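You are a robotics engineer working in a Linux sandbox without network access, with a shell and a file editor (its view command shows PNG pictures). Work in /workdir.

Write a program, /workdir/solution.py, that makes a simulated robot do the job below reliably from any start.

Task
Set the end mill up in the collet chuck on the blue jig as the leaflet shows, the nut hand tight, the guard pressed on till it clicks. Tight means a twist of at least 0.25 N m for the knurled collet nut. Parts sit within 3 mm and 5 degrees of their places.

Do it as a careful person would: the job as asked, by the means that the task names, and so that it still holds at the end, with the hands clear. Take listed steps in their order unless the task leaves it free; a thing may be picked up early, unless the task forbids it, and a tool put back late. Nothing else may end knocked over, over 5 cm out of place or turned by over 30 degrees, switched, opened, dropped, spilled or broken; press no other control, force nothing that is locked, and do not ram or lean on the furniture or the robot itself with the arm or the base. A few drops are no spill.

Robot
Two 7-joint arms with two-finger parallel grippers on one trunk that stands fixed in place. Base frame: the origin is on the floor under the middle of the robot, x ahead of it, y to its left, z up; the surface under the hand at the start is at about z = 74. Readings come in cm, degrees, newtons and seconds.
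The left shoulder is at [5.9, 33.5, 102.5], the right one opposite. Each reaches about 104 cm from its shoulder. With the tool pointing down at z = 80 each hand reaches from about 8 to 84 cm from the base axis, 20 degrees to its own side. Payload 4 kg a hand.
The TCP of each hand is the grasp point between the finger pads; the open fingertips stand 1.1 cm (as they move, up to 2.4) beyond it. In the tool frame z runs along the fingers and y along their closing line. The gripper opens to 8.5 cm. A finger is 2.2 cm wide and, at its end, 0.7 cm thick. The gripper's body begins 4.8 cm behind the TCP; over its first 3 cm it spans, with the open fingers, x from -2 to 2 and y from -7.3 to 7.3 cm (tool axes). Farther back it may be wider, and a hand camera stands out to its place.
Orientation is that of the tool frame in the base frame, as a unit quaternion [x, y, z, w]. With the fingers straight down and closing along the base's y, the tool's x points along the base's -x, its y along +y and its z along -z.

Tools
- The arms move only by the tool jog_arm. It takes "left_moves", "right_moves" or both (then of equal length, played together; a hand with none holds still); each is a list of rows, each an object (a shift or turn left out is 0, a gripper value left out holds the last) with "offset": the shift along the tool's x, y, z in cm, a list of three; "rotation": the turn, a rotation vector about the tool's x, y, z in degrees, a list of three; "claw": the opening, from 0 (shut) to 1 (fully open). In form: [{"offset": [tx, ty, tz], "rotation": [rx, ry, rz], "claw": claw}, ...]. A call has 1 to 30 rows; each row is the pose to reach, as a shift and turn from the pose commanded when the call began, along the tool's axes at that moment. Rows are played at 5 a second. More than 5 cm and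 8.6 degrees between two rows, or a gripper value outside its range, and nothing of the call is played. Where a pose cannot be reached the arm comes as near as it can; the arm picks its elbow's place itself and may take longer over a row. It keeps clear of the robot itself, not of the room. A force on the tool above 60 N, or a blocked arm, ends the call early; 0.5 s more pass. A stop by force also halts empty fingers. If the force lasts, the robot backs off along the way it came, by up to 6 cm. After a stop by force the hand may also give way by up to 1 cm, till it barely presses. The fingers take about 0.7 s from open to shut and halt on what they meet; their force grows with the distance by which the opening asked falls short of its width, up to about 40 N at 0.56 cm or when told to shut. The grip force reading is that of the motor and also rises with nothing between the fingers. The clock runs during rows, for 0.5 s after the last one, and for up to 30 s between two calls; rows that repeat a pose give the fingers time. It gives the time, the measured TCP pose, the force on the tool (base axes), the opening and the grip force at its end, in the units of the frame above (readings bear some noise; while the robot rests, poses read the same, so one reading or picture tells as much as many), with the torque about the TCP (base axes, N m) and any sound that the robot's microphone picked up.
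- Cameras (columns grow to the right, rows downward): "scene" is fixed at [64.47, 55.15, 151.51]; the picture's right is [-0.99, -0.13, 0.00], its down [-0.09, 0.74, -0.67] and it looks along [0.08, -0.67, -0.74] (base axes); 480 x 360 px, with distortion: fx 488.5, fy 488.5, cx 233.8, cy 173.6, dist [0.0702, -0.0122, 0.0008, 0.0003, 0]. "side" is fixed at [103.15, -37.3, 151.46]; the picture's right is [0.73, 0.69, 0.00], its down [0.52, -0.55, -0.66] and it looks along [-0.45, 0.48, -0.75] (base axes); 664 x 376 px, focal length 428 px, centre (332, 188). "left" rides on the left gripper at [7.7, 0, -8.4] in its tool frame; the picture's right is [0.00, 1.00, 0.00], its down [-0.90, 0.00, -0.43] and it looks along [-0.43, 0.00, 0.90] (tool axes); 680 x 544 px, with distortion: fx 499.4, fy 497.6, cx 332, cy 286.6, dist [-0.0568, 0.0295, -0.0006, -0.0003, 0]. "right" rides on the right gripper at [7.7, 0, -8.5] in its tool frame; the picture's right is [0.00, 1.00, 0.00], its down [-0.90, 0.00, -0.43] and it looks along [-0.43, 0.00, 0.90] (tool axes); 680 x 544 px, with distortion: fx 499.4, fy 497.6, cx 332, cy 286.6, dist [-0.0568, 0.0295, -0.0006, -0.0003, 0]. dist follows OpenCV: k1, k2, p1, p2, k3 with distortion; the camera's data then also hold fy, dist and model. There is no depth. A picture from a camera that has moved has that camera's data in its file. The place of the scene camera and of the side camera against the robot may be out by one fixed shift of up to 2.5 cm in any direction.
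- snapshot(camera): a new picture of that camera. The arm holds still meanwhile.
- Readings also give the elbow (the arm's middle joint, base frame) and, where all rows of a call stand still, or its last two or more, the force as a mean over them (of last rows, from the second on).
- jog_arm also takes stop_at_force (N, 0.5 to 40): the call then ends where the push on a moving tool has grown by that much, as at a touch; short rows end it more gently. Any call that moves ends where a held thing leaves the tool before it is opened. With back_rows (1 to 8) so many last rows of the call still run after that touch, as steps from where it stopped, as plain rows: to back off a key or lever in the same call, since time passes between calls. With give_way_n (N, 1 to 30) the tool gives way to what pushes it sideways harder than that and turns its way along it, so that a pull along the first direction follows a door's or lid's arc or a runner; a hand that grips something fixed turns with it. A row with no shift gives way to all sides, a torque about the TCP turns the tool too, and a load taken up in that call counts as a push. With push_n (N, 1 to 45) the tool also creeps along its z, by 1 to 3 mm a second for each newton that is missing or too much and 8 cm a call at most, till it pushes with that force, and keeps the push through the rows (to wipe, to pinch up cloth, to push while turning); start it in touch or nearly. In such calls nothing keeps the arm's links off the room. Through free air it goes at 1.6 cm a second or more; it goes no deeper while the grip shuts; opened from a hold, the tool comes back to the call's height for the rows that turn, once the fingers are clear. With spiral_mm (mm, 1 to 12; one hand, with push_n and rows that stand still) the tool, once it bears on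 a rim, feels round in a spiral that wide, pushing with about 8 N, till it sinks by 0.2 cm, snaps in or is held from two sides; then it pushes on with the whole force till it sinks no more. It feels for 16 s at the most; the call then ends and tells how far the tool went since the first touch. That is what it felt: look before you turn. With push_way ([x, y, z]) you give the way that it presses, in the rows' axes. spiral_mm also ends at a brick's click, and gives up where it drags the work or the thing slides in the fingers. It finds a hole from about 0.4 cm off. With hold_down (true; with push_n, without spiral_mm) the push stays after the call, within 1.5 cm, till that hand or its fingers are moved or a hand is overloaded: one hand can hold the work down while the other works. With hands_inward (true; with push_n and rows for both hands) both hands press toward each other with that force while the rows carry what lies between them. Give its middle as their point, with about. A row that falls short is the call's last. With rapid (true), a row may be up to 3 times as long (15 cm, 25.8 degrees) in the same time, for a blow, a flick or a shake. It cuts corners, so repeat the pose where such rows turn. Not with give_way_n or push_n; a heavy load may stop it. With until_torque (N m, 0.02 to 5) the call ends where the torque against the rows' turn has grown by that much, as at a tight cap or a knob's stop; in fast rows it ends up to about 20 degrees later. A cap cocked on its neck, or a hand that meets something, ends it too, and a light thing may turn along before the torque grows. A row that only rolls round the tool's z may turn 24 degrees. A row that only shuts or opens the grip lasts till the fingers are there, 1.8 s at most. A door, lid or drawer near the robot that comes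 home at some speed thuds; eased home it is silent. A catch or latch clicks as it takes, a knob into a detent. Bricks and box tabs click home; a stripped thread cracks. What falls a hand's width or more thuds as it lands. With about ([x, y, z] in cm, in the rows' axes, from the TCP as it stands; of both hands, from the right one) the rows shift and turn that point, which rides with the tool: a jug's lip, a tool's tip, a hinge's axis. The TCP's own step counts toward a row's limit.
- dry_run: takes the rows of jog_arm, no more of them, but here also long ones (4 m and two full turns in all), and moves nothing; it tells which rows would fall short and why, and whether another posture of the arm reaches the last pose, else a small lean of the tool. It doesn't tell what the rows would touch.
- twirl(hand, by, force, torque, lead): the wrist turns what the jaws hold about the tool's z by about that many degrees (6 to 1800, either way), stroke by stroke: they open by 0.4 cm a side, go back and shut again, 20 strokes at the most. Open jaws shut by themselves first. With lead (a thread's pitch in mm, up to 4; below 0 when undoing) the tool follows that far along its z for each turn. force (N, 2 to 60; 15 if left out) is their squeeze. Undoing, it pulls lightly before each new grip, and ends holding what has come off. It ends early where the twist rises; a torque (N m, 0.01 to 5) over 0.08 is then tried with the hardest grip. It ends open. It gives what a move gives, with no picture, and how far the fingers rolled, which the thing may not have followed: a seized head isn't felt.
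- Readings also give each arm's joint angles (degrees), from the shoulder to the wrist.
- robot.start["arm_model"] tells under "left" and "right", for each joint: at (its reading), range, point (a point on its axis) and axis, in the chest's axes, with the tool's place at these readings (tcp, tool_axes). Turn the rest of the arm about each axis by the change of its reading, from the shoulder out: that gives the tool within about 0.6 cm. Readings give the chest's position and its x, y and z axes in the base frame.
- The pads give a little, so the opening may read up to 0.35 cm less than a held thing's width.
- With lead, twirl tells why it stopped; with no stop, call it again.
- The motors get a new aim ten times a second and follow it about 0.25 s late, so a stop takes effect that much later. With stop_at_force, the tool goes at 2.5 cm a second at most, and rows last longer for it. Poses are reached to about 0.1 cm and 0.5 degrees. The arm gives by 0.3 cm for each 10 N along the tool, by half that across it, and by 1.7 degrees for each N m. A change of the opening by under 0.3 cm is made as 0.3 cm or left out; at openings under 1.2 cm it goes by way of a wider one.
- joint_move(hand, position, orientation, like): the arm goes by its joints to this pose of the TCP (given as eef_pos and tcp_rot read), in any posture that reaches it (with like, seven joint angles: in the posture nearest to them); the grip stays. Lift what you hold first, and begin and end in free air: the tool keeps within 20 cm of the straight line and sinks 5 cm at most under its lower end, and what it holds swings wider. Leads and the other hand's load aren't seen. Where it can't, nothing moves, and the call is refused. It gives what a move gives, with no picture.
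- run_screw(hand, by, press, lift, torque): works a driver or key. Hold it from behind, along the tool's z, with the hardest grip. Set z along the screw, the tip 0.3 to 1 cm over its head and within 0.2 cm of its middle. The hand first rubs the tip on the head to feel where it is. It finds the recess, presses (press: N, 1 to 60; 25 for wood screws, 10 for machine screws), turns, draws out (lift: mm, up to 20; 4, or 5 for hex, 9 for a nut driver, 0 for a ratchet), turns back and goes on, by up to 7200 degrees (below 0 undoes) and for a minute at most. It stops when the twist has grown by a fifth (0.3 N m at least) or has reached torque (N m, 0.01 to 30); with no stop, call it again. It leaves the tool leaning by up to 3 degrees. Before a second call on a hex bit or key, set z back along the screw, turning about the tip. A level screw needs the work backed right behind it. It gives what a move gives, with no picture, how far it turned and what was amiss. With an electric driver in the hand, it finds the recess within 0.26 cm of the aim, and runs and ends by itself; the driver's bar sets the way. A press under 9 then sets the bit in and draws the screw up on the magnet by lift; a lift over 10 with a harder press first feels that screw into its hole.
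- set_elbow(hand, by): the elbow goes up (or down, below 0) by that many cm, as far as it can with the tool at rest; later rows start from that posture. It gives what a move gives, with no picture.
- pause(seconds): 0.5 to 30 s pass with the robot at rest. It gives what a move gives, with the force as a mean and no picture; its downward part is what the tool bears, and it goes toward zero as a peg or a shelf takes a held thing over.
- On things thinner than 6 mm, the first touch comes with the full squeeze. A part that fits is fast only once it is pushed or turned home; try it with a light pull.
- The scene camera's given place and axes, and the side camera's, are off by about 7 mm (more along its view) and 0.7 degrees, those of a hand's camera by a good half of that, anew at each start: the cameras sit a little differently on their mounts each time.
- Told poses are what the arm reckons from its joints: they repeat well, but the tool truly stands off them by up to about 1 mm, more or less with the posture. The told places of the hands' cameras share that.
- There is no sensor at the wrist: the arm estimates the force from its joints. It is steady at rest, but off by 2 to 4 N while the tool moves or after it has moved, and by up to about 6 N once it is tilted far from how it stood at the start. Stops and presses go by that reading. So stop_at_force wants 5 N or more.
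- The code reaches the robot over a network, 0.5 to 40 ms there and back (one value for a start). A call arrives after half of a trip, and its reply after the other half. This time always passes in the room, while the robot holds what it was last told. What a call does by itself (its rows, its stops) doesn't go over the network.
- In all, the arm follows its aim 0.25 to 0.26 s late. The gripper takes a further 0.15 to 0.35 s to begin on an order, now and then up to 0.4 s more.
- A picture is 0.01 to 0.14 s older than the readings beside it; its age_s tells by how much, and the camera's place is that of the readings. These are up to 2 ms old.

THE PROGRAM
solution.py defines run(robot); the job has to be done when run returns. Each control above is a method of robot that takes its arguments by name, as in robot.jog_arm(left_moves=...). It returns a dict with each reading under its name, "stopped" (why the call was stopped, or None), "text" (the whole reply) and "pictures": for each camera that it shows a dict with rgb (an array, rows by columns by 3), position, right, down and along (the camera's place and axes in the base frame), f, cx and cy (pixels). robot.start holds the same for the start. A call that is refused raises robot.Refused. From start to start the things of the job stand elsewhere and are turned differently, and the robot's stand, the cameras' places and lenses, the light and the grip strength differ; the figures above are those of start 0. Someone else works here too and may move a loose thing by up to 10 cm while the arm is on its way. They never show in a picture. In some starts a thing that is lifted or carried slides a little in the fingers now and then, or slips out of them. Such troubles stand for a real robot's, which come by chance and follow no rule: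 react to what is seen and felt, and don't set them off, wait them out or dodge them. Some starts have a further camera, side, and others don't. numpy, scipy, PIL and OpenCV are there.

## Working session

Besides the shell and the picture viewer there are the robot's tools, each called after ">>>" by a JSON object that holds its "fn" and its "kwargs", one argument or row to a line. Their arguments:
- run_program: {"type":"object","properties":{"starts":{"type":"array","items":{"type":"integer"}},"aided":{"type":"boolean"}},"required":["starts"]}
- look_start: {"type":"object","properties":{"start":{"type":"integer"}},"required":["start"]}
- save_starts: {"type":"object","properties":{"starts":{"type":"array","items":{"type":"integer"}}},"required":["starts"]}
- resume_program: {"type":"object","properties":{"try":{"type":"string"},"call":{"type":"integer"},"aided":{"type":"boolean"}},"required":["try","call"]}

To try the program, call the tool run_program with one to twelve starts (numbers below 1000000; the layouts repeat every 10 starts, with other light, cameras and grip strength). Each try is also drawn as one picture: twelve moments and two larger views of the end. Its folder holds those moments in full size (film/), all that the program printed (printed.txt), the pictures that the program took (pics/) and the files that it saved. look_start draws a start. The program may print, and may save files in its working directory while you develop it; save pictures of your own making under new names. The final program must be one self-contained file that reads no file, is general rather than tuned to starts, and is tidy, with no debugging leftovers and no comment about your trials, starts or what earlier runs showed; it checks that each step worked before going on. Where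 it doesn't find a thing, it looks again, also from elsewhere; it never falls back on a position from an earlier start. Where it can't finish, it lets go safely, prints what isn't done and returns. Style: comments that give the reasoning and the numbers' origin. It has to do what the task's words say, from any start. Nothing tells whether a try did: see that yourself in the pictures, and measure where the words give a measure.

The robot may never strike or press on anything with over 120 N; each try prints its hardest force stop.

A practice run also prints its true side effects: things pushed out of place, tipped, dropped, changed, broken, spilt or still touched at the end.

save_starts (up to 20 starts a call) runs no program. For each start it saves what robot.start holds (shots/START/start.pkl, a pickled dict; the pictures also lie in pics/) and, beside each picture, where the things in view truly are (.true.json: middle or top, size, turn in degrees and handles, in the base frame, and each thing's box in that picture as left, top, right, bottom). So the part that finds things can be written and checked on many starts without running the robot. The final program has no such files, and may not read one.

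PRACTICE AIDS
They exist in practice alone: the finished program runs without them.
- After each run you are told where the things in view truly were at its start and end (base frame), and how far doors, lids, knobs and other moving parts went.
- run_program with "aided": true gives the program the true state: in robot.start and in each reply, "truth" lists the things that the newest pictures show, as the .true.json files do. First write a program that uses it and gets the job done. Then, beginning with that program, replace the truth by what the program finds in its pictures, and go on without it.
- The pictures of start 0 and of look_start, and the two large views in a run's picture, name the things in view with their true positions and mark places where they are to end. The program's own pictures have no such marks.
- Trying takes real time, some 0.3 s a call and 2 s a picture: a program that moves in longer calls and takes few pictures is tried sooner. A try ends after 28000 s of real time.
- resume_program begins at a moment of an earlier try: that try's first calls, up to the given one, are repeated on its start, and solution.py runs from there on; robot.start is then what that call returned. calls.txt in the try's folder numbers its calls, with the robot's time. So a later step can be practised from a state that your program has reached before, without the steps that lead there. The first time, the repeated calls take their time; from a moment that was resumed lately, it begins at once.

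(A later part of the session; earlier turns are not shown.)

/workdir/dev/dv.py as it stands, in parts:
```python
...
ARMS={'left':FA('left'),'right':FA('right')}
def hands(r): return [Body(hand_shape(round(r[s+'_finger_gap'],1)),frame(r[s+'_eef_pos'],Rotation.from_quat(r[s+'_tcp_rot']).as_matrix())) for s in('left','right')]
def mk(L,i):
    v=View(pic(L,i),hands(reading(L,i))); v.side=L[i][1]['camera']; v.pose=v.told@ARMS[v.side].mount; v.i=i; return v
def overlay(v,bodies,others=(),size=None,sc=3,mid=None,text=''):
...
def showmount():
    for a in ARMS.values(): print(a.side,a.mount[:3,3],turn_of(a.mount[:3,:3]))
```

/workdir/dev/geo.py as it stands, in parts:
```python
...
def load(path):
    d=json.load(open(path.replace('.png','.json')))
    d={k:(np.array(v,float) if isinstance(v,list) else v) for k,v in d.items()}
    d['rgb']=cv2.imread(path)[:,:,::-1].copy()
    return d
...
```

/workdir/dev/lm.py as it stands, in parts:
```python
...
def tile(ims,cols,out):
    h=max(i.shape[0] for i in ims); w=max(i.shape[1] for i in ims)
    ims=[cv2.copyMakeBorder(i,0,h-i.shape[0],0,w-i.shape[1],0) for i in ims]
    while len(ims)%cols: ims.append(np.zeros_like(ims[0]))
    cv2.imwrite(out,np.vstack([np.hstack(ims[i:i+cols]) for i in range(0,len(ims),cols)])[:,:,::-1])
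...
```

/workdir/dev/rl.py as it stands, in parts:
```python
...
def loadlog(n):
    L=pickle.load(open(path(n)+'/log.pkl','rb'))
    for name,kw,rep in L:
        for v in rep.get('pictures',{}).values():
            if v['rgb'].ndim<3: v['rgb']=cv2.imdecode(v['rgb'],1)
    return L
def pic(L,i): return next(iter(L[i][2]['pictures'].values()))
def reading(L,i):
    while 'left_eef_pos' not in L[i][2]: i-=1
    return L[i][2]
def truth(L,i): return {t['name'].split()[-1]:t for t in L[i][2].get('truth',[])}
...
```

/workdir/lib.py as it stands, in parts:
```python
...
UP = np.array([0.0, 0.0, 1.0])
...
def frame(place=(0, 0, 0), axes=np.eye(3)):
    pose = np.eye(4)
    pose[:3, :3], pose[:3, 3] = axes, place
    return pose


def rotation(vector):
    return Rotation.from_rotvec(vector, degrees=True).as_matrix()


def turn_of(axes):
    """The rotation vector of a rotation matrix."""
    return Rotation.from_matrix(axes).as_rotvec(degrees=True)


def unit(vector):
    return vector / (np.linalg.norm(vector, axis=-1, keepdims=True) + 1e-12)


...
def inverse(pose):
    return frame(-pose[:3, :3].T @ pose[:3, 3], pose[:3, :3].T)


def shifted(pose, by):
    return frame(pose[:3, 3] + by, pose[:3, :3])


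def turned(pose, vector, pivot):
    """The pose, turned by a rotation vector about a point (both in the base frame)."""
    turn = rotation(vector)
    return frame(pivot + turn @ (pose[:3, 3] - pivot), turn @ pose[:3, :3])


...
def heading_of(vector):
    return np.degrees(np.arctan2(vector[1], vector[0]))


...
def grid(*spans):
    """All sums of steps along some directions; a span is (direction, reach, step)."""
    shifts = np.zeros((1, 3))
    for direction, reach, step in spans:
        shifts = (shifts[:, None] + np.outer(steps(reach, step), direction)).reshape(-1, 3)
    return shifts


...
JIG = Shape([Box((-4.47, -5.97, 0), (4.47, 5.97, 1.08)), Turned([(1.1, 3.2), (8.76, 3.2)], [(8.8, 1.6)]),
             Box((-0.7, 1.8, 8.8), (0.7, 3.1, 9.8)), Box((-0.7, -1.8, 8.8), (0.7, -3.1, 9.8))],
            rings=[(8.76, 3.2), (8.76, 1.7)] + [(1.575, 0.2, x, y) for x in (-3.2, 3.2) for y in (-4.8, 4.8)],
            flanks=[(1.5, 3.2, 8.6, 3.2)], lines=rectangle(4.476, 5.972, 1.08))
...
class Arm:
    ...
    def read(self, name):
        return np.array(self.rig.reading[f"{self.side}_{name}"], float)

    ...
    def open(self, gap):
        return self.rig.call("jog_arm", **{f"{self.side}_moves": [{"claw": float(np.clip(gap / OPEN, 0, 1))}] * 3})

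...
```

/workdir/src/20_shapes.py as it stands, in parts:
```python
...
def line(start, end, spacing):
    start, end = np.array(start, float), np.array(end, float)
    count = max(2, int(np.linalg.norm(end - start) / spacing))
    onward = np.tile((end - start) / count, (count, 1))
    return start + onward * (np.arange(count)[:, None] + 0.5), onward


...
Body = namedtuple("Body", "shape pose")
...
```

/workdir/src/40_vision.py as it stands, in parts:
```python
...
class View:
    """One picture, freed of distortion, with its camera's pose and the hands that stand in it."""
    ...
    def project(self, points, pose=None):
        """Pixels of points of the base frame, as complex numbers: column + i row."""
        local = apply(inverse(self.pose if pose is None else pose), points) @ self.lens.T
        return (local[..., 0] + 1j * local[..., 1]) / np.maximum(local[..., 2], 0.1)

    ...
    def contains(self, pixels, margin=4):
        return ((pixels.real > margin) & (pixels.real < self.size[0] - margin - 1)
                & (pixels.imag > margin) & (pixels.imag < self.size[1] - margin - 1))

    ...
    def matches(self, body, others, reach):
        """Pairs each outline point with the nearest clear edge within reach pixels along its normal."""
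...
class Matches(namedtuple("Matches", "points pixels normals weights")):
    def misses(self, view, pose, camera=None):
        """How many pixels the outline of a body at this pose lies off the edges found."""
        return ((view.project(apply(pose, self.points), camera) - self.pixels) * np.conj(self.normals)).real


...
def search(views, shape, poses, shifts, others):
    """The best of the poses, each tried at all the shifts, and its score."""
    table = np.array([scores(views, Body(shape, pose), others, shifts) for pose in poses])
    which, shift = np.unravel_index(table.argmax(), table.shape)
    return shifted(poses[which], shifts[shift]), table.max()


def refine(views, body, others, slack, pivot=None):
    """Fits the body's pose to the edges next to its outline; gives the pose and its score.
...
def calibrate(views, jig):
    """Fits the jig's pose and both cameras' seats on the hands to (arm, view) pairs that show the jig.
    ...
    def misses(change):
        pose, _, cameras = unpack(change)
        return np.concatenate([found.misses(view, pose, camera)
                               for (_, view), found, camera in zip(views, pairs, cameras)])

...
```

View /tmp/a.png

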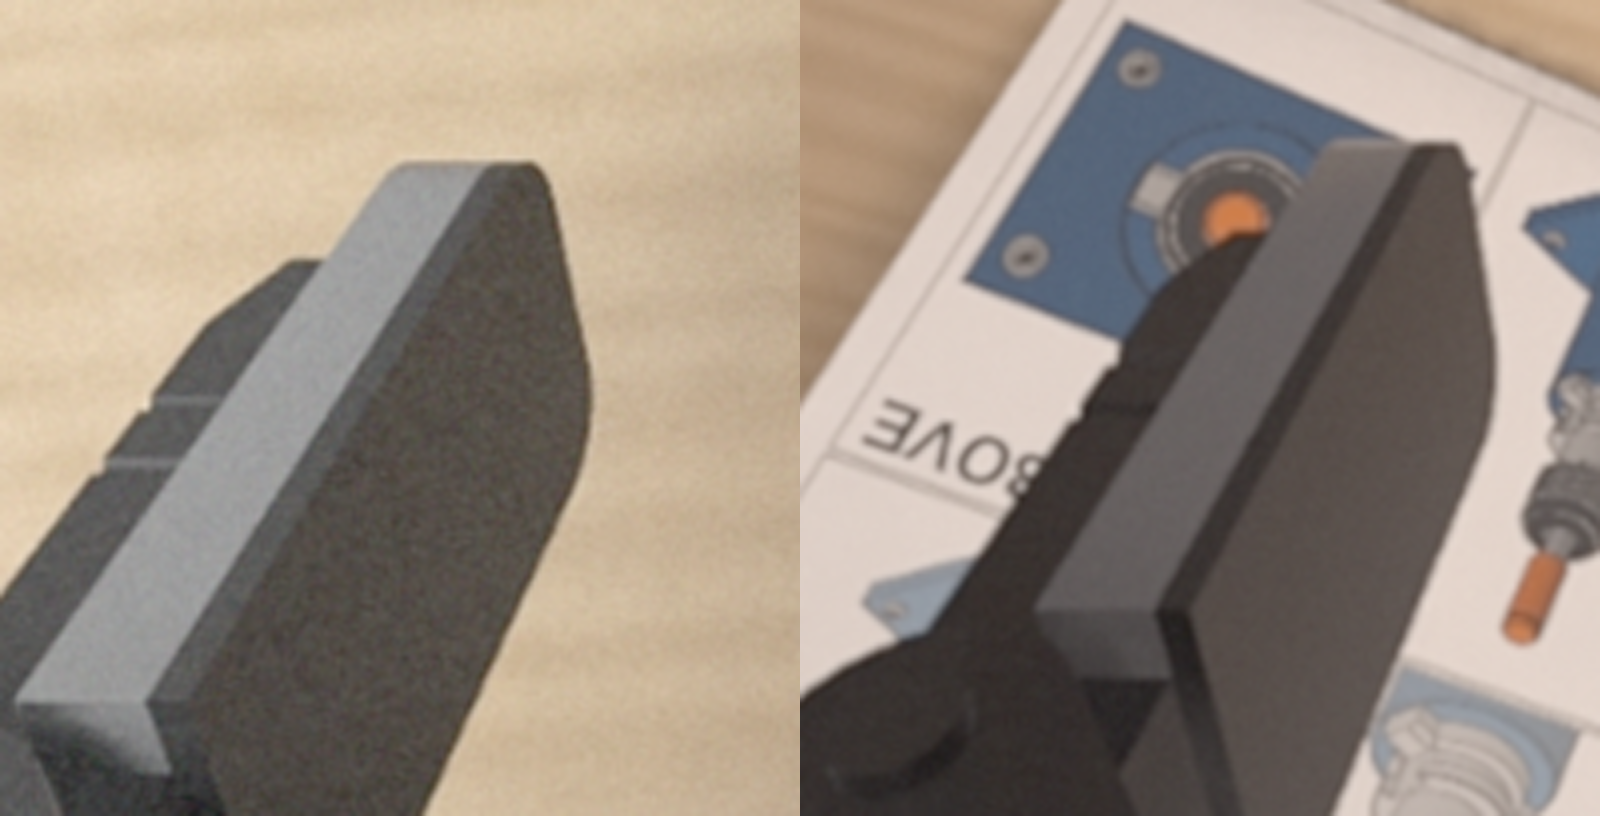

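```bash
cd /workdir && cat > /tmp/f2.py <<'E'
from dv import *
from scipy.optimize import least_squares
runs={15:None,16:None}
data=[]
def fingers(q,half):
    dh,t1,t2,zb,tip,z6,w=q; h=half+dh; ls=[]
    for s in(-1,1):
        ls+=[((w,s*(h+t1),zb+.1),(w,s*(h+t1),tip-.6)),((w,s*(h+t2),zb+.1),(w,s*(h+t2),tip-.6)),
             ((w,s*(h+t2+.05),zb),(w,s*(h+t1-.05),zb)),((-.5,s*h,tip),(.5,s*h,tip)),((-w,s*h,tip-2.6),(-w,s*h,tip-.6)),
             ((.8,s*(h+.1),z6),(.8,s*(h+.7),z6))]
    return ls
def pts(q,half): return np.vstack([line(a,b,99)[0][:0] if 0 else np.linspace(a,b,12) for a,b in fingers(q,half)])
def onw(q,half): return np.vstack([np.tile((np.array(b)-a)/12,(12,1)) for a,b in fingers(q,half)])
class FS:
    solids=[]
    def __init__(s,q,half): s.q,s.half=q,half
    def outline(s,eye): return pts(s.q,s.half),onw(s.q,s.half)
q0=np.array([0,.75,.15,-2.65,1.1,1.0,1.1])
S=[]
for r in runs:
    L=loadlog(r)
    idx=[i for i in range(3,36 if r==16 else 29) if L[i][0]=='snapshot']
    ARMS['left'].mount=ARMS['right'].mount=np.eye(4)
    V=[mk(L,i) for i in idx]
    jig,f=calibrate([(ARMS[v.side],v) for v in V],frame((73,2,74)) if r==16 else frame(np.r_[truth(L,idx[0])['jig']['centre'][:2],74]) if 'jig' in truth(L,idx[0]) else frame((73,2,74)))
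    print(r,idx,jig[:3,3],np.array(f)); showmount()
    for v in V:
        v.tool=v.hands[v.side=='right'].pose; v.half=reading(L,v.i)[v.side+'_finger_gap']/2; v.hands=[] 
        print(v.side,(inverse(v.tool)@v.told)[:3,3],v.half)
    S.append((V,jig,{k:a.mount for k,a in ARMS.items()}))
pickle.dump(S,open('/tmp/S.pkl','wb'))
ims=[overlay(v,[Body(FS(q0,v.half),v.tool)],size=260,sc=2,mid=m) for V,_,_ in S for v in (V[1],V[-1]) for m in(110+440j,570+440j)]
tile(ims,4,'/tmp/a.png')
E
./py /tmp/f2.py
```

```text
15 [4, 6, 8, 10, 12, 14, 16, 19, 21, 23, 25, 27] [73.02  1.96 74.08] [0.84 0.85 0.84 0.85 0.83 0.88 0.87 0.86 0.85 0.87 0.87 0.86]
left [ 0.37  0.21 -0.  ] [ 0.15  0.07 -0.2 ]
right [ 0.1   0.25 -1.16] [ 0.31 -0.11 -0.15]
left [ 7.67  0.02 -8.49] 4.265
right [ 7.62  0.02 -8.43] 4.265
left [ 7.68  0.03 -8.48] 4.265
left [ 7.67  0.03 -8.48] 4.265
left [ 7.75  0.03 -8.43] 4.265
left [ 7.66  0.02 -8.42] 4.265
left [ 7.7   0.01 -8.46] 4.265
right [ 7.63 -0.01 -8.42] 4.265
right [ 7.63  0.05 -8.42] 4.265
right [ 7.63 -0.03 -8.4 ] 4.265
right [ 7.66 -0.02 -8.44] 4.265
right [ 7.65  0.01 -8.45] 4.265
16 [4, 7, 11, 15, 18, 21, 24, 28, 32, 35] [73.03  1.88 73.82] [0.79 0.81 0.81 0.76 0.78 0.8  0.87 0.86 0.84 0.82]
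left [ 0.11 -0.18  0.68] [-0.47 -0.28  0.09]
right [-0.16  0.04 -0.31] [ 0.55 -0.2  -0.19]
left [ 7.71 -0.05 -8.47] 4.265
left [ 7.68 -0.07 -8.47] 4.265
left [ 7.71  0.05 -8.47] 4.265
left [ 7.68  0.03 -8.49] 4.265
left [ 7.69  0.05 -8.5 ] 4.265
right [ 7.75 -0.01 -8.49] 4.265
right [ 7.73  0.   -8.52] 4.265
right [ 7.65 -0.03 -8.5 ] 4.265
right [ 7.67  0.01 -8.57] 4.265
right [ 7.64  0.   -8.5 ] 4.265
```

View /tmp/a.png

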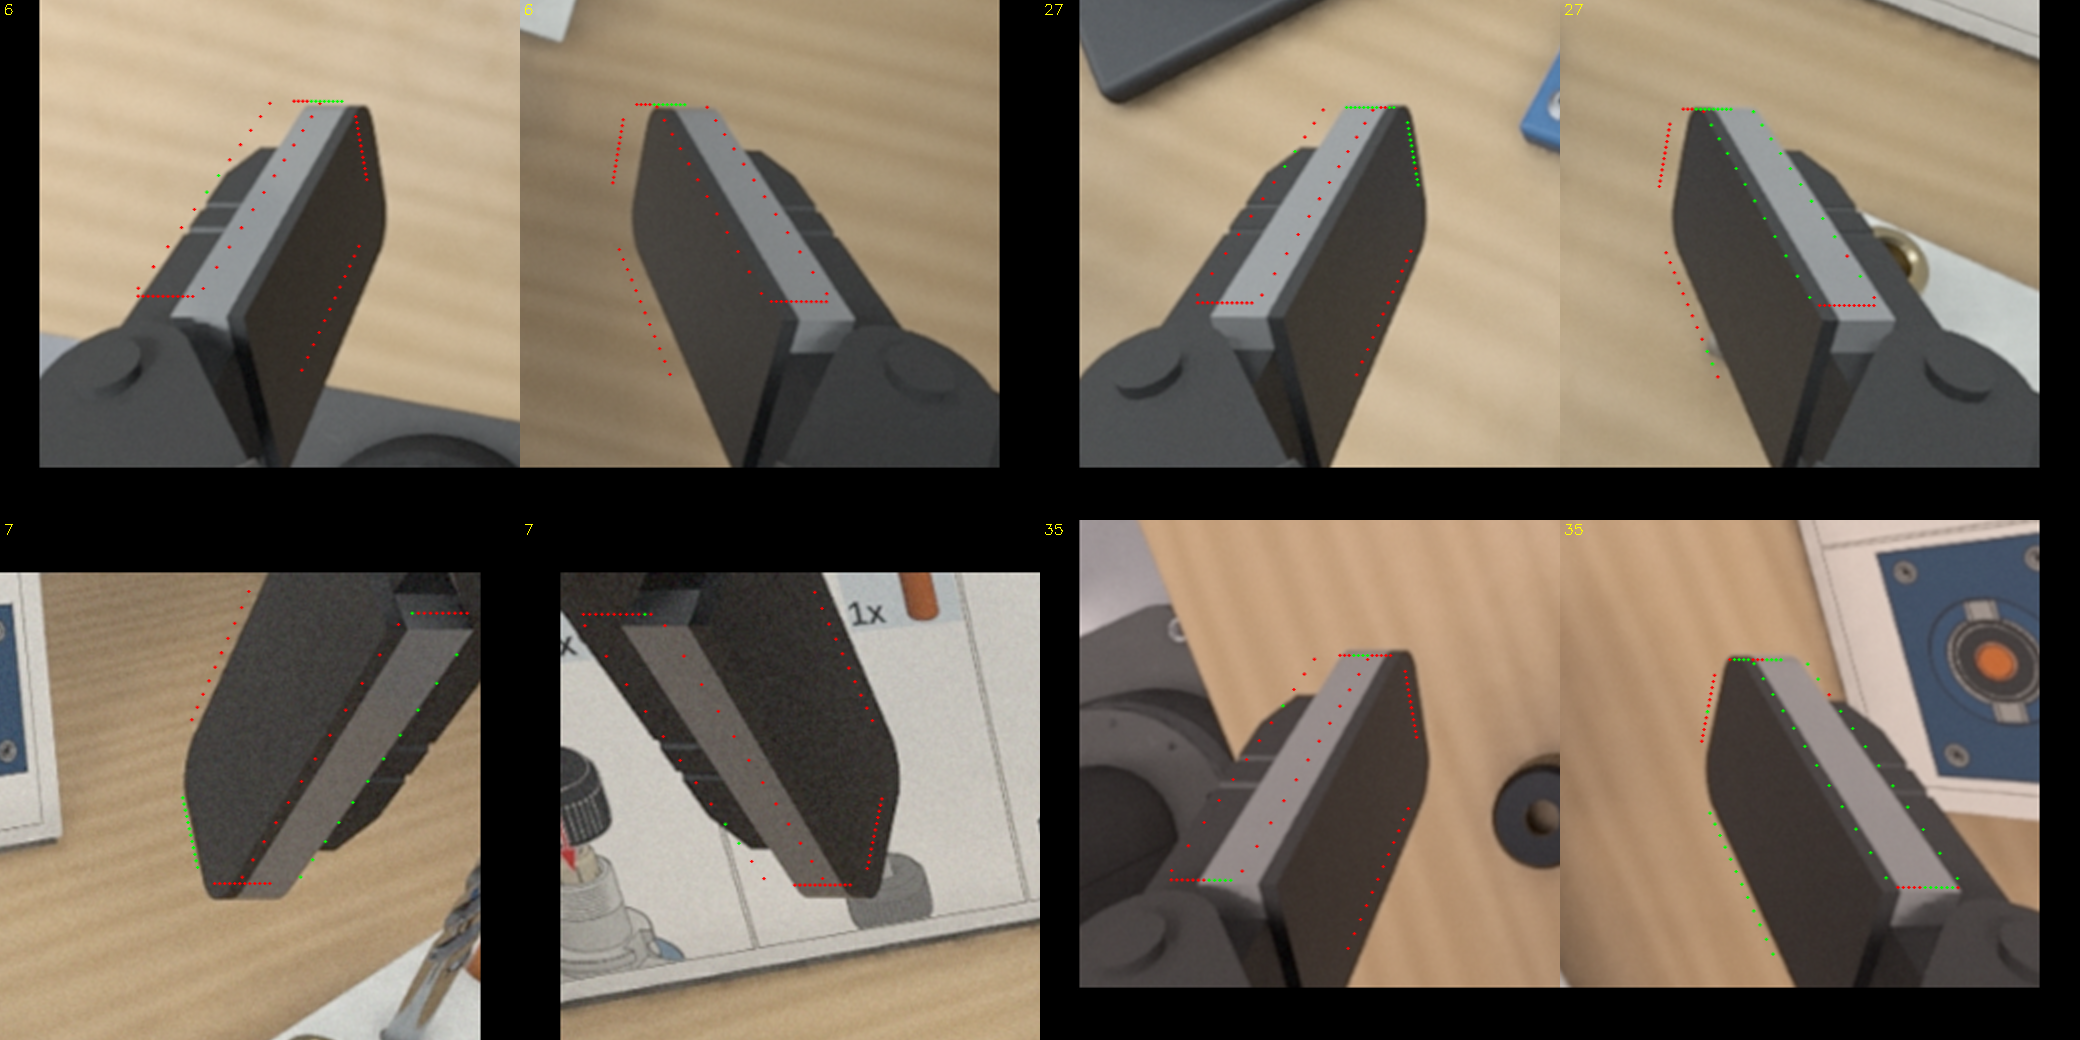

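```bash
cd /workdir && cat > /tmp/f3.py <<'E'
from dv import *
import glob
for s in range(0,20,3):
    r=pickle.load(open(f'shots/{s}/start.pkl','rb'))
    for side in('left','right'):
        p=r['pictures'][side]; v=View(p); tool=frame(r[side+'_eef_pos'],Rotation.from_quat(r[side+'_tcp_rot']).as_matrix())
        M=inverse(tool)@v.told
        print(s,side,np.round(M[:3,3],3).tolist(),np.round(M[:3,2],4).tolist(),np.round(M[:3,0],4).tolist(),p['f'],p['fy'],p['cx'],p['cy'],p['dist'])
print(r['left_tcp_rot'],r['left_eef_pos'],p['position'],p['right'],p.keys())
L=loadlog(16)
for i in (4,7,11,15,18,38,49,53,59):
    r=reading(L,i); p=pic(L,i); v=View(p); side='left'; tool=frame(r[side+'_eef_pos'],Rotation.from_quat(r[side+'_tcp_rot']).as_matrix())
    M=inverse(tool)@v.told; print(i,L[i-1][0],np.round(M[:3,3],3).tolist(),np.round(M[:3,2],4).tolist(),np.round(M[:3,0],4).tolist(),p.get('age_s'))
E
./py /tmp/f3.py
```

```text
0 left [7.72, -0.03, -8.49] [-0.4302, 0.0009, 0.9027] [0.0005, 1.0, -0.0007] 499.4 497.6 332.0 286.6 [-0.06  0.03 -0.   -0.    0.  ]
0 right [7.723, -0.024, -8.485] [-0.4288, 0.0015, 0.9034] [0.0022, 1.0, -0.0007] 499.4 497.6 332.0 286.6 [-0.06  0.03 -0.   -0.    0.  ]
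3 left [7.68, 0.02, -8.48] [-0.4288, -0.0004, 0.9034] [-0.0012, 1.0, -0.0001] 499.4 497.6 332.0 286.6 [-0.06  0.03 -0.   -0.    0.  ]
3 right [7.63, -0.025, -8.44] [-0.4282, 0.0007, 0.9037] [0.0004, 1.0, -0.0006] 499.4 497.6 332.0 286.6 [-0.06  0.03 -0.   -0.    0.  ]
6 left [7.683, 0.013, -8.475] [-0.4299, 0.0, 0.9029] [0.0011, 1.0, 0.0005] 499.4 497.6 332.0 286.6 [-0.06  0.03 -0.   -0.    0.  ]
6 right [7.69, 0.04, -8.47] [-0.4305, -0.0006, 0.9026] [-0.0005, 1.0, 0.0004] 499.4 497.6 332.0 286.6 [-0.06  0.03 -0.   -0.    0.  ]
9 left [7.69, -0.02, -8.46] [-0.4311, -0.0002, 0.9023] [0.0004, 1.0, 0.0004] 499.4 497.6 332.0 286.6 [-0.06  0.03 -0.   -0.    0.  ]
9 right [7.693, -0.005, -8.495] [-0.4299, -0.0004, 0.9029] [0.0007, 1.0, 0.0008] 499.4 497.6 332.0 286.6 [-0.06  0.03 -0.   -0.    0.  ]
12 left [7.707, -0.05, -8.485] [-0.4319, 0.0004, 0.9019] [0.0023, 1.0, 0.0007] 499.4 497.6 332.0 286.6 [-0.06  0.03 -0.   -0.    0.  ]
12 right [7.72, -0.04, -8.49] [-0.4317, 0.0004, 0.902] [0.0016, 1.0, 0.0003] 499.4 497.6 332.0 286.6 [-0.06  0.03 -0.   -0.    0.  ]
15 left [7.7, 0.013, -8.47] [-0.4291, -0.0007, 0.9033] [-0.0009, 1.0, 0.0004] 499.4 497.6 332.0 286.6 [-0.06  0.03 -0.   -0.    0.  ]
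15 right [7.713, 0.025, -8.485] [-0.429, -0.0, 0.9033] [-0.0001, 1.0, -0.0] 499.4 497.6 332.0 286.6 [-0.06  0.03 -0.   -0.    0.  ]
18 left [7.687, 0.015, -8.465] [-0.4302, 0.0001, 0.9027] [-0.0006, 1.0, -0.0004] 499.4 497.6 332.0 286.6 [-0.06  0.03 -0.   -0.    0.  ]
18 right [7.65, 0.06, -8.48] [-0.4304, -0.0003, 0.9026] [-0.0019, 1.0, -0.0005] 499.4 497.6 332.0 286.6 [-0.06  0.03 -0.   -0.    0.  ]
[-0.001, 1.0, 0.0, -0.001] [45.06, 9.39, 108.01] [ 33.61 -20.27 121.17] [0. 1. 0.] dict_keys(['position', 'right', 'down', 'along', 'f', 'cx', 'cy', 'fy', 'dist', 'model', 'age_s', 'rgb'])
4 joint_move [7.712, -0.051, -8.473] [-0.4297, 0.0018, 0.903] [0.0003, 1.0, -0.0019] 0.049
7 jog_arm [7.682, -0.069, -8.468] [-0.4298, 0.0021, 0.9029] [0.0003, 1.0, -0.0022] 0.048
11 jog_arm [7.706, 0.049, -8.465] [-0.4305, -0.0009, 0.9026] [-0.0002, 1.0, 0.0009] 0.041
15 jog_arm [7.679, 0.033, -8.487] [-0.4306, 0.0002, 0.9025] [-0.0003, 1.0, -0.0003] 0.051
18 joint_move [7.691, 0.052, -8.499] [-0.4297, -0.0009, 0.903] [-0.0005, 1.0, 0.0008] 0.054
38 jog_arm [7.679, 0.055, -8.467] [-0.4299, -0.0017, 0.9029] [-0.0006, 1.0, 0.0016] 0.031
49 joint_move [7.627, -0.011, -8.495] [-0.429, -0.002, 0.9033] [-0.0002, 1.0, 0.0021] 0.027
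53 jog_arm [7.674, 0.002, -8.53] [-0.4293, -0.0008, 0.9032] [-0.0004, 1.0, 0.0007] 0.042
59 jog_arm [7.709, 0.003, -8.476] [-0.4302, 0.0003, 0.9027] [-0.0013, 1.0, -0.001] 0.034
```

```bash
cd /workdir && cat > /tmp/f4.py <<'E'
exec(open('/tmp/f2.py').read().split('S=[]')[0])
S=pickle.load(open('/tmp/S.pkl','rb'))
g=unit(np.array([-.43,0,.9028])); NOM=frame((7.69,0,-8.475),np.column_stack([[0,1,0],np.cross(g,[0,1,0]),g]))
# finger-only mount fit first
q=q0.copy(); q[3]=-2.8
FM={}
for k,(V,jig,M) in enumerate(S):
    for side in('left','right'):
        vs=[v for v in V if v.side==side]
        for v in vs: v.pose=NOM; 
        TABLE0=lib.TABLE; lib.TABLE=-99
        sh=grid((NOM[:3,0],1,.03),(NOM[:3,1],1,.03),(NOM[:3,2],1.5,.1))
        sh=grid((NOM[:3,0],1,.04),(NOM[:3,1],1,.04),(NOM[:3,2],1.5,.1))
        pose,sc=search(vs[:2],FS(q,4.265),[np.eye(4)],sh,[])
        pose,sc2=refine(vs,Body(FS(q,4.265),pose),[],[.5,.5,.5,.5,.5,.5],NOM[:3,3])
        m=inverse(NOM)@inverse(pose)@NOM
        print(k,side,sc,sc2,m[:3,3],turn_of(m[:3,:3]),'  jig-cal',M[side][:3,3],turn_of(M[side][:3,:3]))
        FM[k,side]=pose
        lib.TABLE=TABLE0
lib.TABLE=-99
ims=[overlay(v,[Body(FS(q,v.half),FM[k,v.side])],size=260,sc=2,mid=m) for k,(V,_,_) in enumerate(S) for v in (V[0],V[-1]) for m in(110+440j,570+440j)]
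tile(ims,4,'/tmp/a.png'); pickle.dump(FM,open('/tmp/FM.pkl','wb'))
E
./py /tmp/f4.py
```

```text
0 left 0.5912112282110445 0.5940441003678487 [ 0.39  0.33 -0.05] [ 0.05  0.12 -0.18]   jig-cal [ 0.37  0.21 -0.  ] [ 0.15  0.07 -0.2 ]
0 right 0.7626026343660713 0.6175464819306469 [-0.13  0.14 -1.09] [-0.27  0.18 -0.25]   jig-cal [ 0.1   0.25 -1.16] [ 0.31 -0.11 -0.15]
1 left 0.5134054501074363 0.5661855181714284 [ 0.14 -0.07  0.39] [-0.59 -0.28 -0.05]   jig-cal [ 0.11 -0.18  0.68] [-0.47 -0.28  0.09]
1 right 0.6364101021580754 0.5933793041495211 [-0.34  0.01 -0.5 ] [ 0.15  0.12 -0.45]   jig-cal [-0.16  0.04 -0.31] [ 0.55 -0.2  -0.19]
```

View /tmp/a.png

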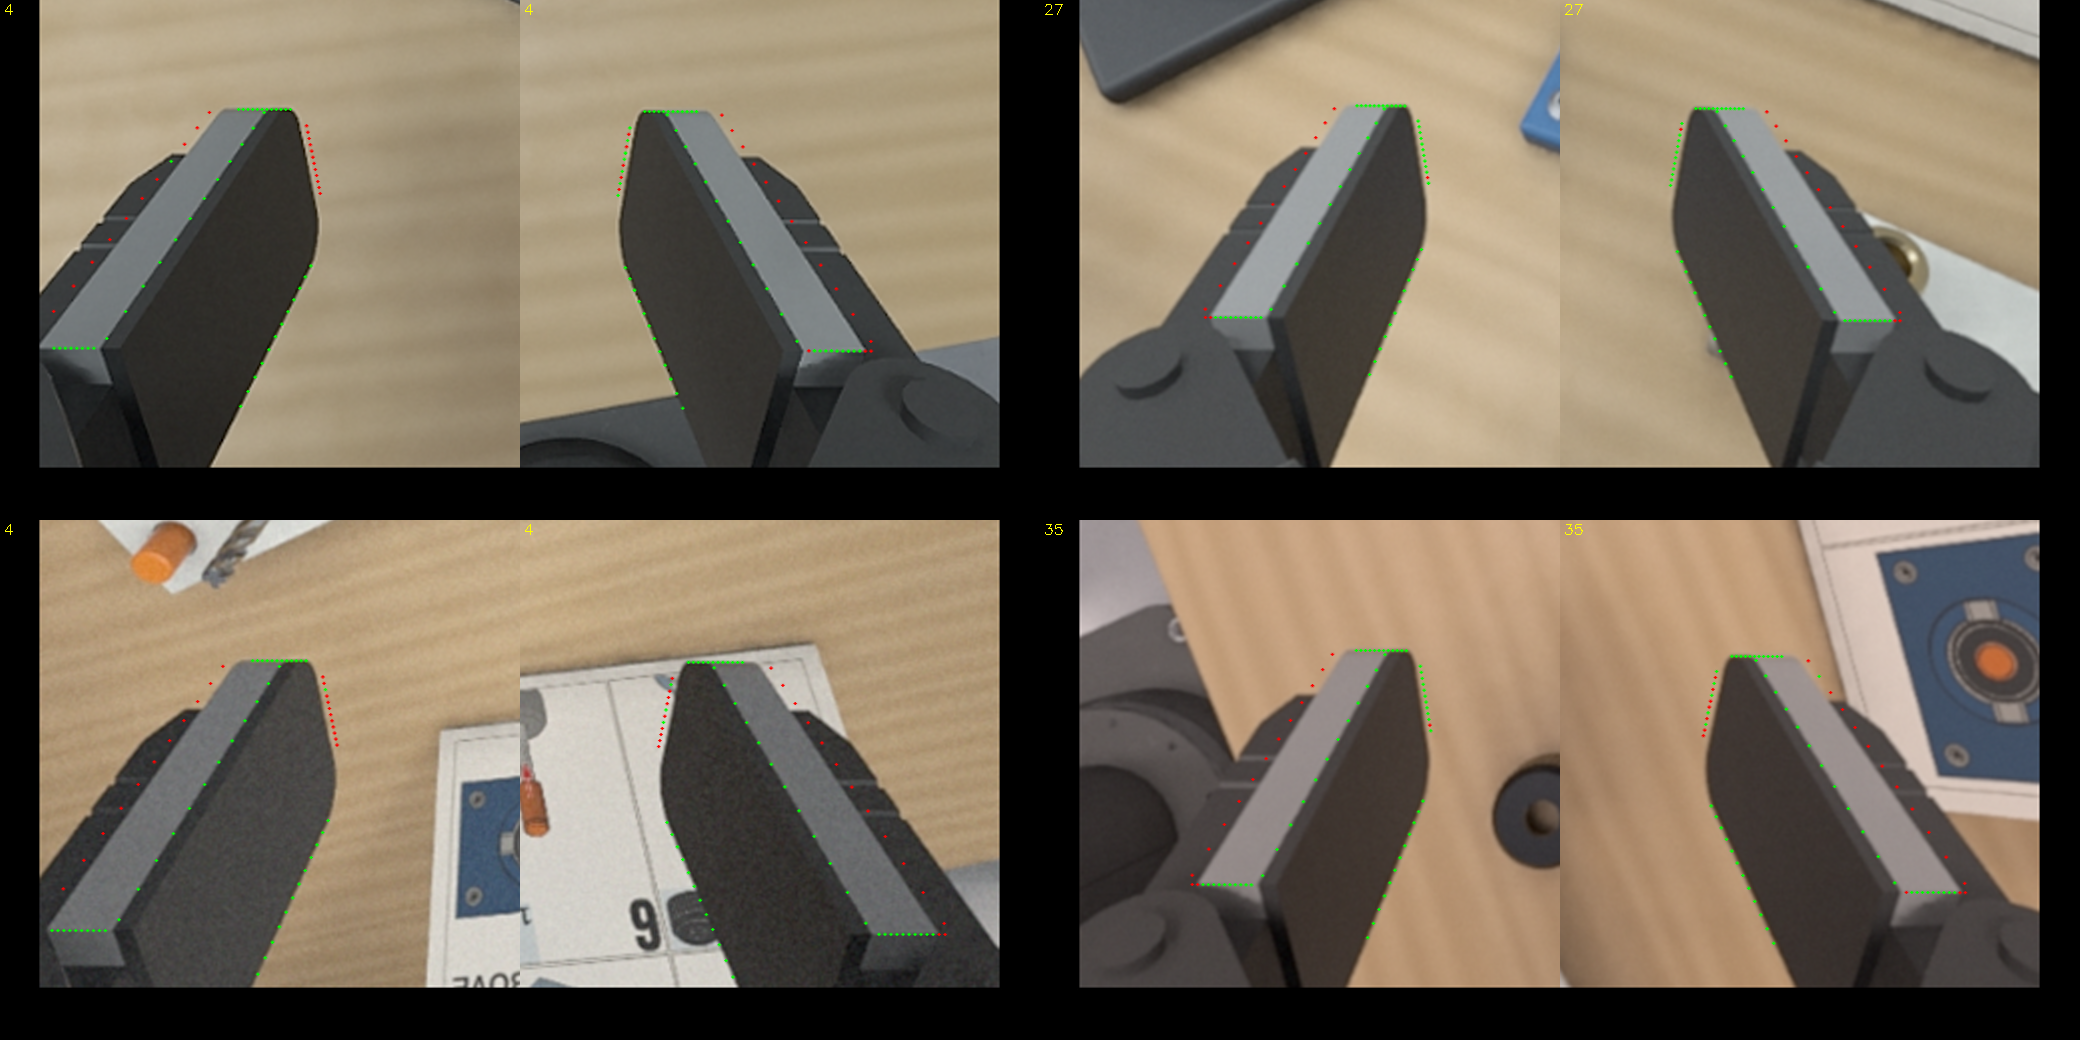

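```bash
cd /workdir && cat > /tmp/f5.py <<'E'
exec(open('/tmp/f2.py').read().split('S=[]')[0])
S=pickle.load(open('/tmp/S.pkl','rb')); FM=pickle.load(open('/tmp/FM.pkl','rb'))
g=unit(np.array([-.43,0,.9028])); NOM=frame((7.69,0,-8.475),np.column_stack([[0,1,0],np.cross(g,[0,1,0]),g]))
q=np.array([0,.66,.15,-2.8,1.0,1.0,1.1])
J=[[v.matches(Body(JIG,jig),[],2) for v in V] for V,jig,M in S]
cams=[[v.pose for v in V] for V,_,_ in S]
lib.TABLE=-99
def fm(v,q,cam):
    P,O=pts(q,4.265),onw(q,4.265); v.pose=cam
    al=v.project(P+O/2)-v.project(P-O/2); n=1j*al/abs(al)
    v.outline=lambda b,o:(P,n,abs(al)); m=v.matches(Body(None,np.eye(4)),[],3); del v.outline
    return m._replace(weights=m.weights*v.contains(v.project(P)))
Fm=[[fm(v,q,inverse(FM[k,v.side])@NOM) for v in V] for k,(V,_,_) in enumerate(S)]
def run(sa,sv,srot=0.001):
    def unp(x):
        q=x[:7]; o=7; out=[]
        for V,jig,M in S:
            j=shifted(turned(jig,x[o+3]*UP,jig[:3,3]),x[o:o+3]); o+=4
            m={};a={}
            for s in('left','right'): m[s]=x[o:o+6]; a[s]=x[o+6:o+9]; o+=9
            pv=x[o:o+6*len(V)].reshape(-1,6); o+=6*len(V); out.append((j,m,a,pv))
        return q,out
    def res(x,rep=0):
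        q,out=unp(x); R=[]; PR=[[(q[6]-1.1)/.01]]
        for k,((V,_,_),(j,m,a,pv)) in enumerate(zip(S,out)):
            for s in m: PR+=[m[s]/.5,a[s]/sa]
            PR+=[pv[:,:3].ravel()/sv,pv[:,3:].ravel()/srot]
            rj=[];rf=[]
            for n,v in enumerate(V):
                M=frame(m[v.side][:3],rotation(m[v.side][3:])); cam=v.told@M; cam=shifted(turned(cam,pv[n,3:],cam[:3,3]),a[v.side]+pv[n,:3])
                e=J[k][n].misses(v,j,cam); R.append(e*np.sqrt(J[k][n].weights/(1+(e/.7)**2)**.5)); rj.append(np.median(abs(e[J[k][n].weights>.2])))
                f=Fm[k][n]._replace(points=pts(q,4.265)); e=f.misses(v,np.eye(4),NOM@M); R.append(e*np.sqrt(f.weights/(1+(e/.7)**2)**.5)); rf.append(np.median(abs(e[f.weights>.2])))
            if rep:
                print('jig',j[:3,3],heading_of(j[:3,0])); 
                for s in m: print(s,m[s],a[s])
                print(np.array(rj),np.array(rf)); print(pv.T[:6 if srot>.01 else 3])
        return np.concatenate(R+[np.array(p)*.5 for p in PR])
    x=np.r_[q,np.zeros(sum(22+6*len(V) for V,_,_ in S))]
    o=7
    for V,_,M in S:
        o+=4
        for s in('left','right'): x[o:o+6]=np.r_[M[s][:3,3],turn_of(M[s][:3,:3])]; o+=9
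        o+=6*len(V)
    r=least_squares(res,x,max_nfev=8); print('==',sa,sv,srot,'cost',r.cost,r.x[:7].round(3).tolist()); res(r.x,1)
run(.1,.05); run(.1,.05,.05)
E
time ./py /tmp/f5.py
```

```text
== 0.1 0.05 0.001 cost 1123.044285181194 [0.008, 0.629, 0.123, -2.731, 1.066, 1.118, 1.117]
jig [72.99  2.01 73.96] -0.050986966916370315
left [ 0.38  0.33  0.04  0.23  0.17 -0.18] [ 0.04  0.12 -0.06]
right [-0.08  0.2  -1.01  0.25 -0.01 -0.15] [-0.04 -0.12  0.06]
[0.35 0.52 0.14 0.2  0.17 0.35 0.28 0.26 0.34 0.25 0.28 0.45] [0.13 0.19 0.15 0.13 0.14 0.12 0.13 0.15 0.17 0.13 0.17 0.15]
[[ 0.01 -0.02  0.    0.09 -0.04 -0.03 -0.01  0.03  0.03  0.07 -0.07 -0.05]
 [ 0.02 -0.11 -0.01  0.06 -0.03  0.05 -0.06  0.05  0.07  0.08 -0.18  0.05]
 [-0.02  0.01 -0.03 -0.02 -0.06  0.07  0.05  0.01 -0.05 -0.08  0.14 -0.02]]
jig [72.98  1.89 73.96] -0.09015583254416838
left [ 0.13 -0.08  0.48 -0.43 -0.27 -0.06] [ 0.03 -0.07 -0.03]
right [-0.29  0.04 -0.43  0.56 -0.08 -0.36] [-0.03  0.07  0.03]
[0.32 0.41 0.21 0.34 0.26 0.34 0.48 0.35 0.52 0.26] [0.18 0.15 0.2  0.19 0.2  0.32 0.31 0.16 0.16 0.16]
[[-0.11 -0.01  0.02  0.08  0.03 -0.02 -0.05  0.02 -0.01  0.05]
 [-0.04 -0.03  0.03  0.02  0.    0.08  0.08 -0.05 -0.03 -0.07]
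 [ 0.09 -0.01 -0.01 -0.04 -0.04  0.14  0.01  0.04 -0.12 -0.05]]
== 0.1 0.05 0.05 cost 1088.2853873969993 [0.013, 0.634, 0.127, -2.731, 1.065, 1.124, 1.116]
jig [73.    2.03 73.97] -0.05180831026506891
left [ 0.38  0.32  0.02  0.24  0.17 -0.18] [ 0.04  0.13 -0.07]
right [-0.09  0.19 -1.02  0.21  0.05 -0.18] [-0.04 -0.13  0.07]
[0.36 0.51 0.14 0.2  0.16 0.34 0.28 0.26 0.34 0.25 0.27 0.43] [0.12 0.17 0.14 0.12 0.15 0.11 0.12 0.12 0.14 0.12 0.14 0.14]
[[-0.05 -0.05  0.01  0.1   0.01 -0.06 -0.    0.03 -0.03  0.11 -0.07 -0.01]
 [ 0.02 -0.05  0.02  0.05 -0.04  0.03 -0.04 -0.02  0.01  0.04 -0.11  0.1 ]
 [-0.02  0.03 -0.04 -0.02 -0.06  0.07  0.05 -0.01 -0.06 -0.09  0.16 -0.01]
 [ 0.04 -0.01 -0.01  0.04  0.07  0.04 -0.    0.23  0.18  0.14 -0.04  0.  ]
 [-0.09 -0.07  0.02  0.02  0.1  -0.04  0.   -0.04 -0.15  0.09 -0.02  0.05]
 [-0.01 -0.03  0.02  0.01 -0.02  0.06 -0.03 -0.01 -0.01 -0.01  0.03 -0.  ]]
jig [73.    1.91 73.98] -0.09911731310790033
left [ 0.14 -0.1   0.48 -0.43 -0.27 -0.03] [ 0.04 -0.02 -0.02]
right [-0.31  0.04 -0.44  0.55 -0.   -0.39] [-0.04  0.02  0.02]
[0.32 0.34 0.21 0.34 0.23 0.34 0.38 0.24 0.6  0.24] [0.17 0.14 0.21 0.18 0.15 0.31 0.29 0.16 0.15 0.17]
[[-0.1  -0.02  0.02  0.04  0.07 -0.03 -0.03  0.05 -0.09  0.08]
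 [-0.04 -0.01  0.03 -0.    0.01  0.04  0.07 -0.11  0.01 -0.01]
 [ 0.09 -0.03  0.01 -0.04 -0.03  0.13 -0.02  0.06 -0.12 -0.04]
 [-0.02 -0.14 -0.06  0.   -0.03  0.11  0.2   0.34  0.12  0.04]
 [-0.02 -0.09  0.01 -0.09  0.05 -0.09 -0.1   0.04 -0.23  0.03]
 [-0.04 -0.04 -0.02 -0.02 -0.02  0.03  0.07  0.02  0.02  0.  ]]
real	0m23.247s
user	0m22.277s
sys	0m0.626s
```

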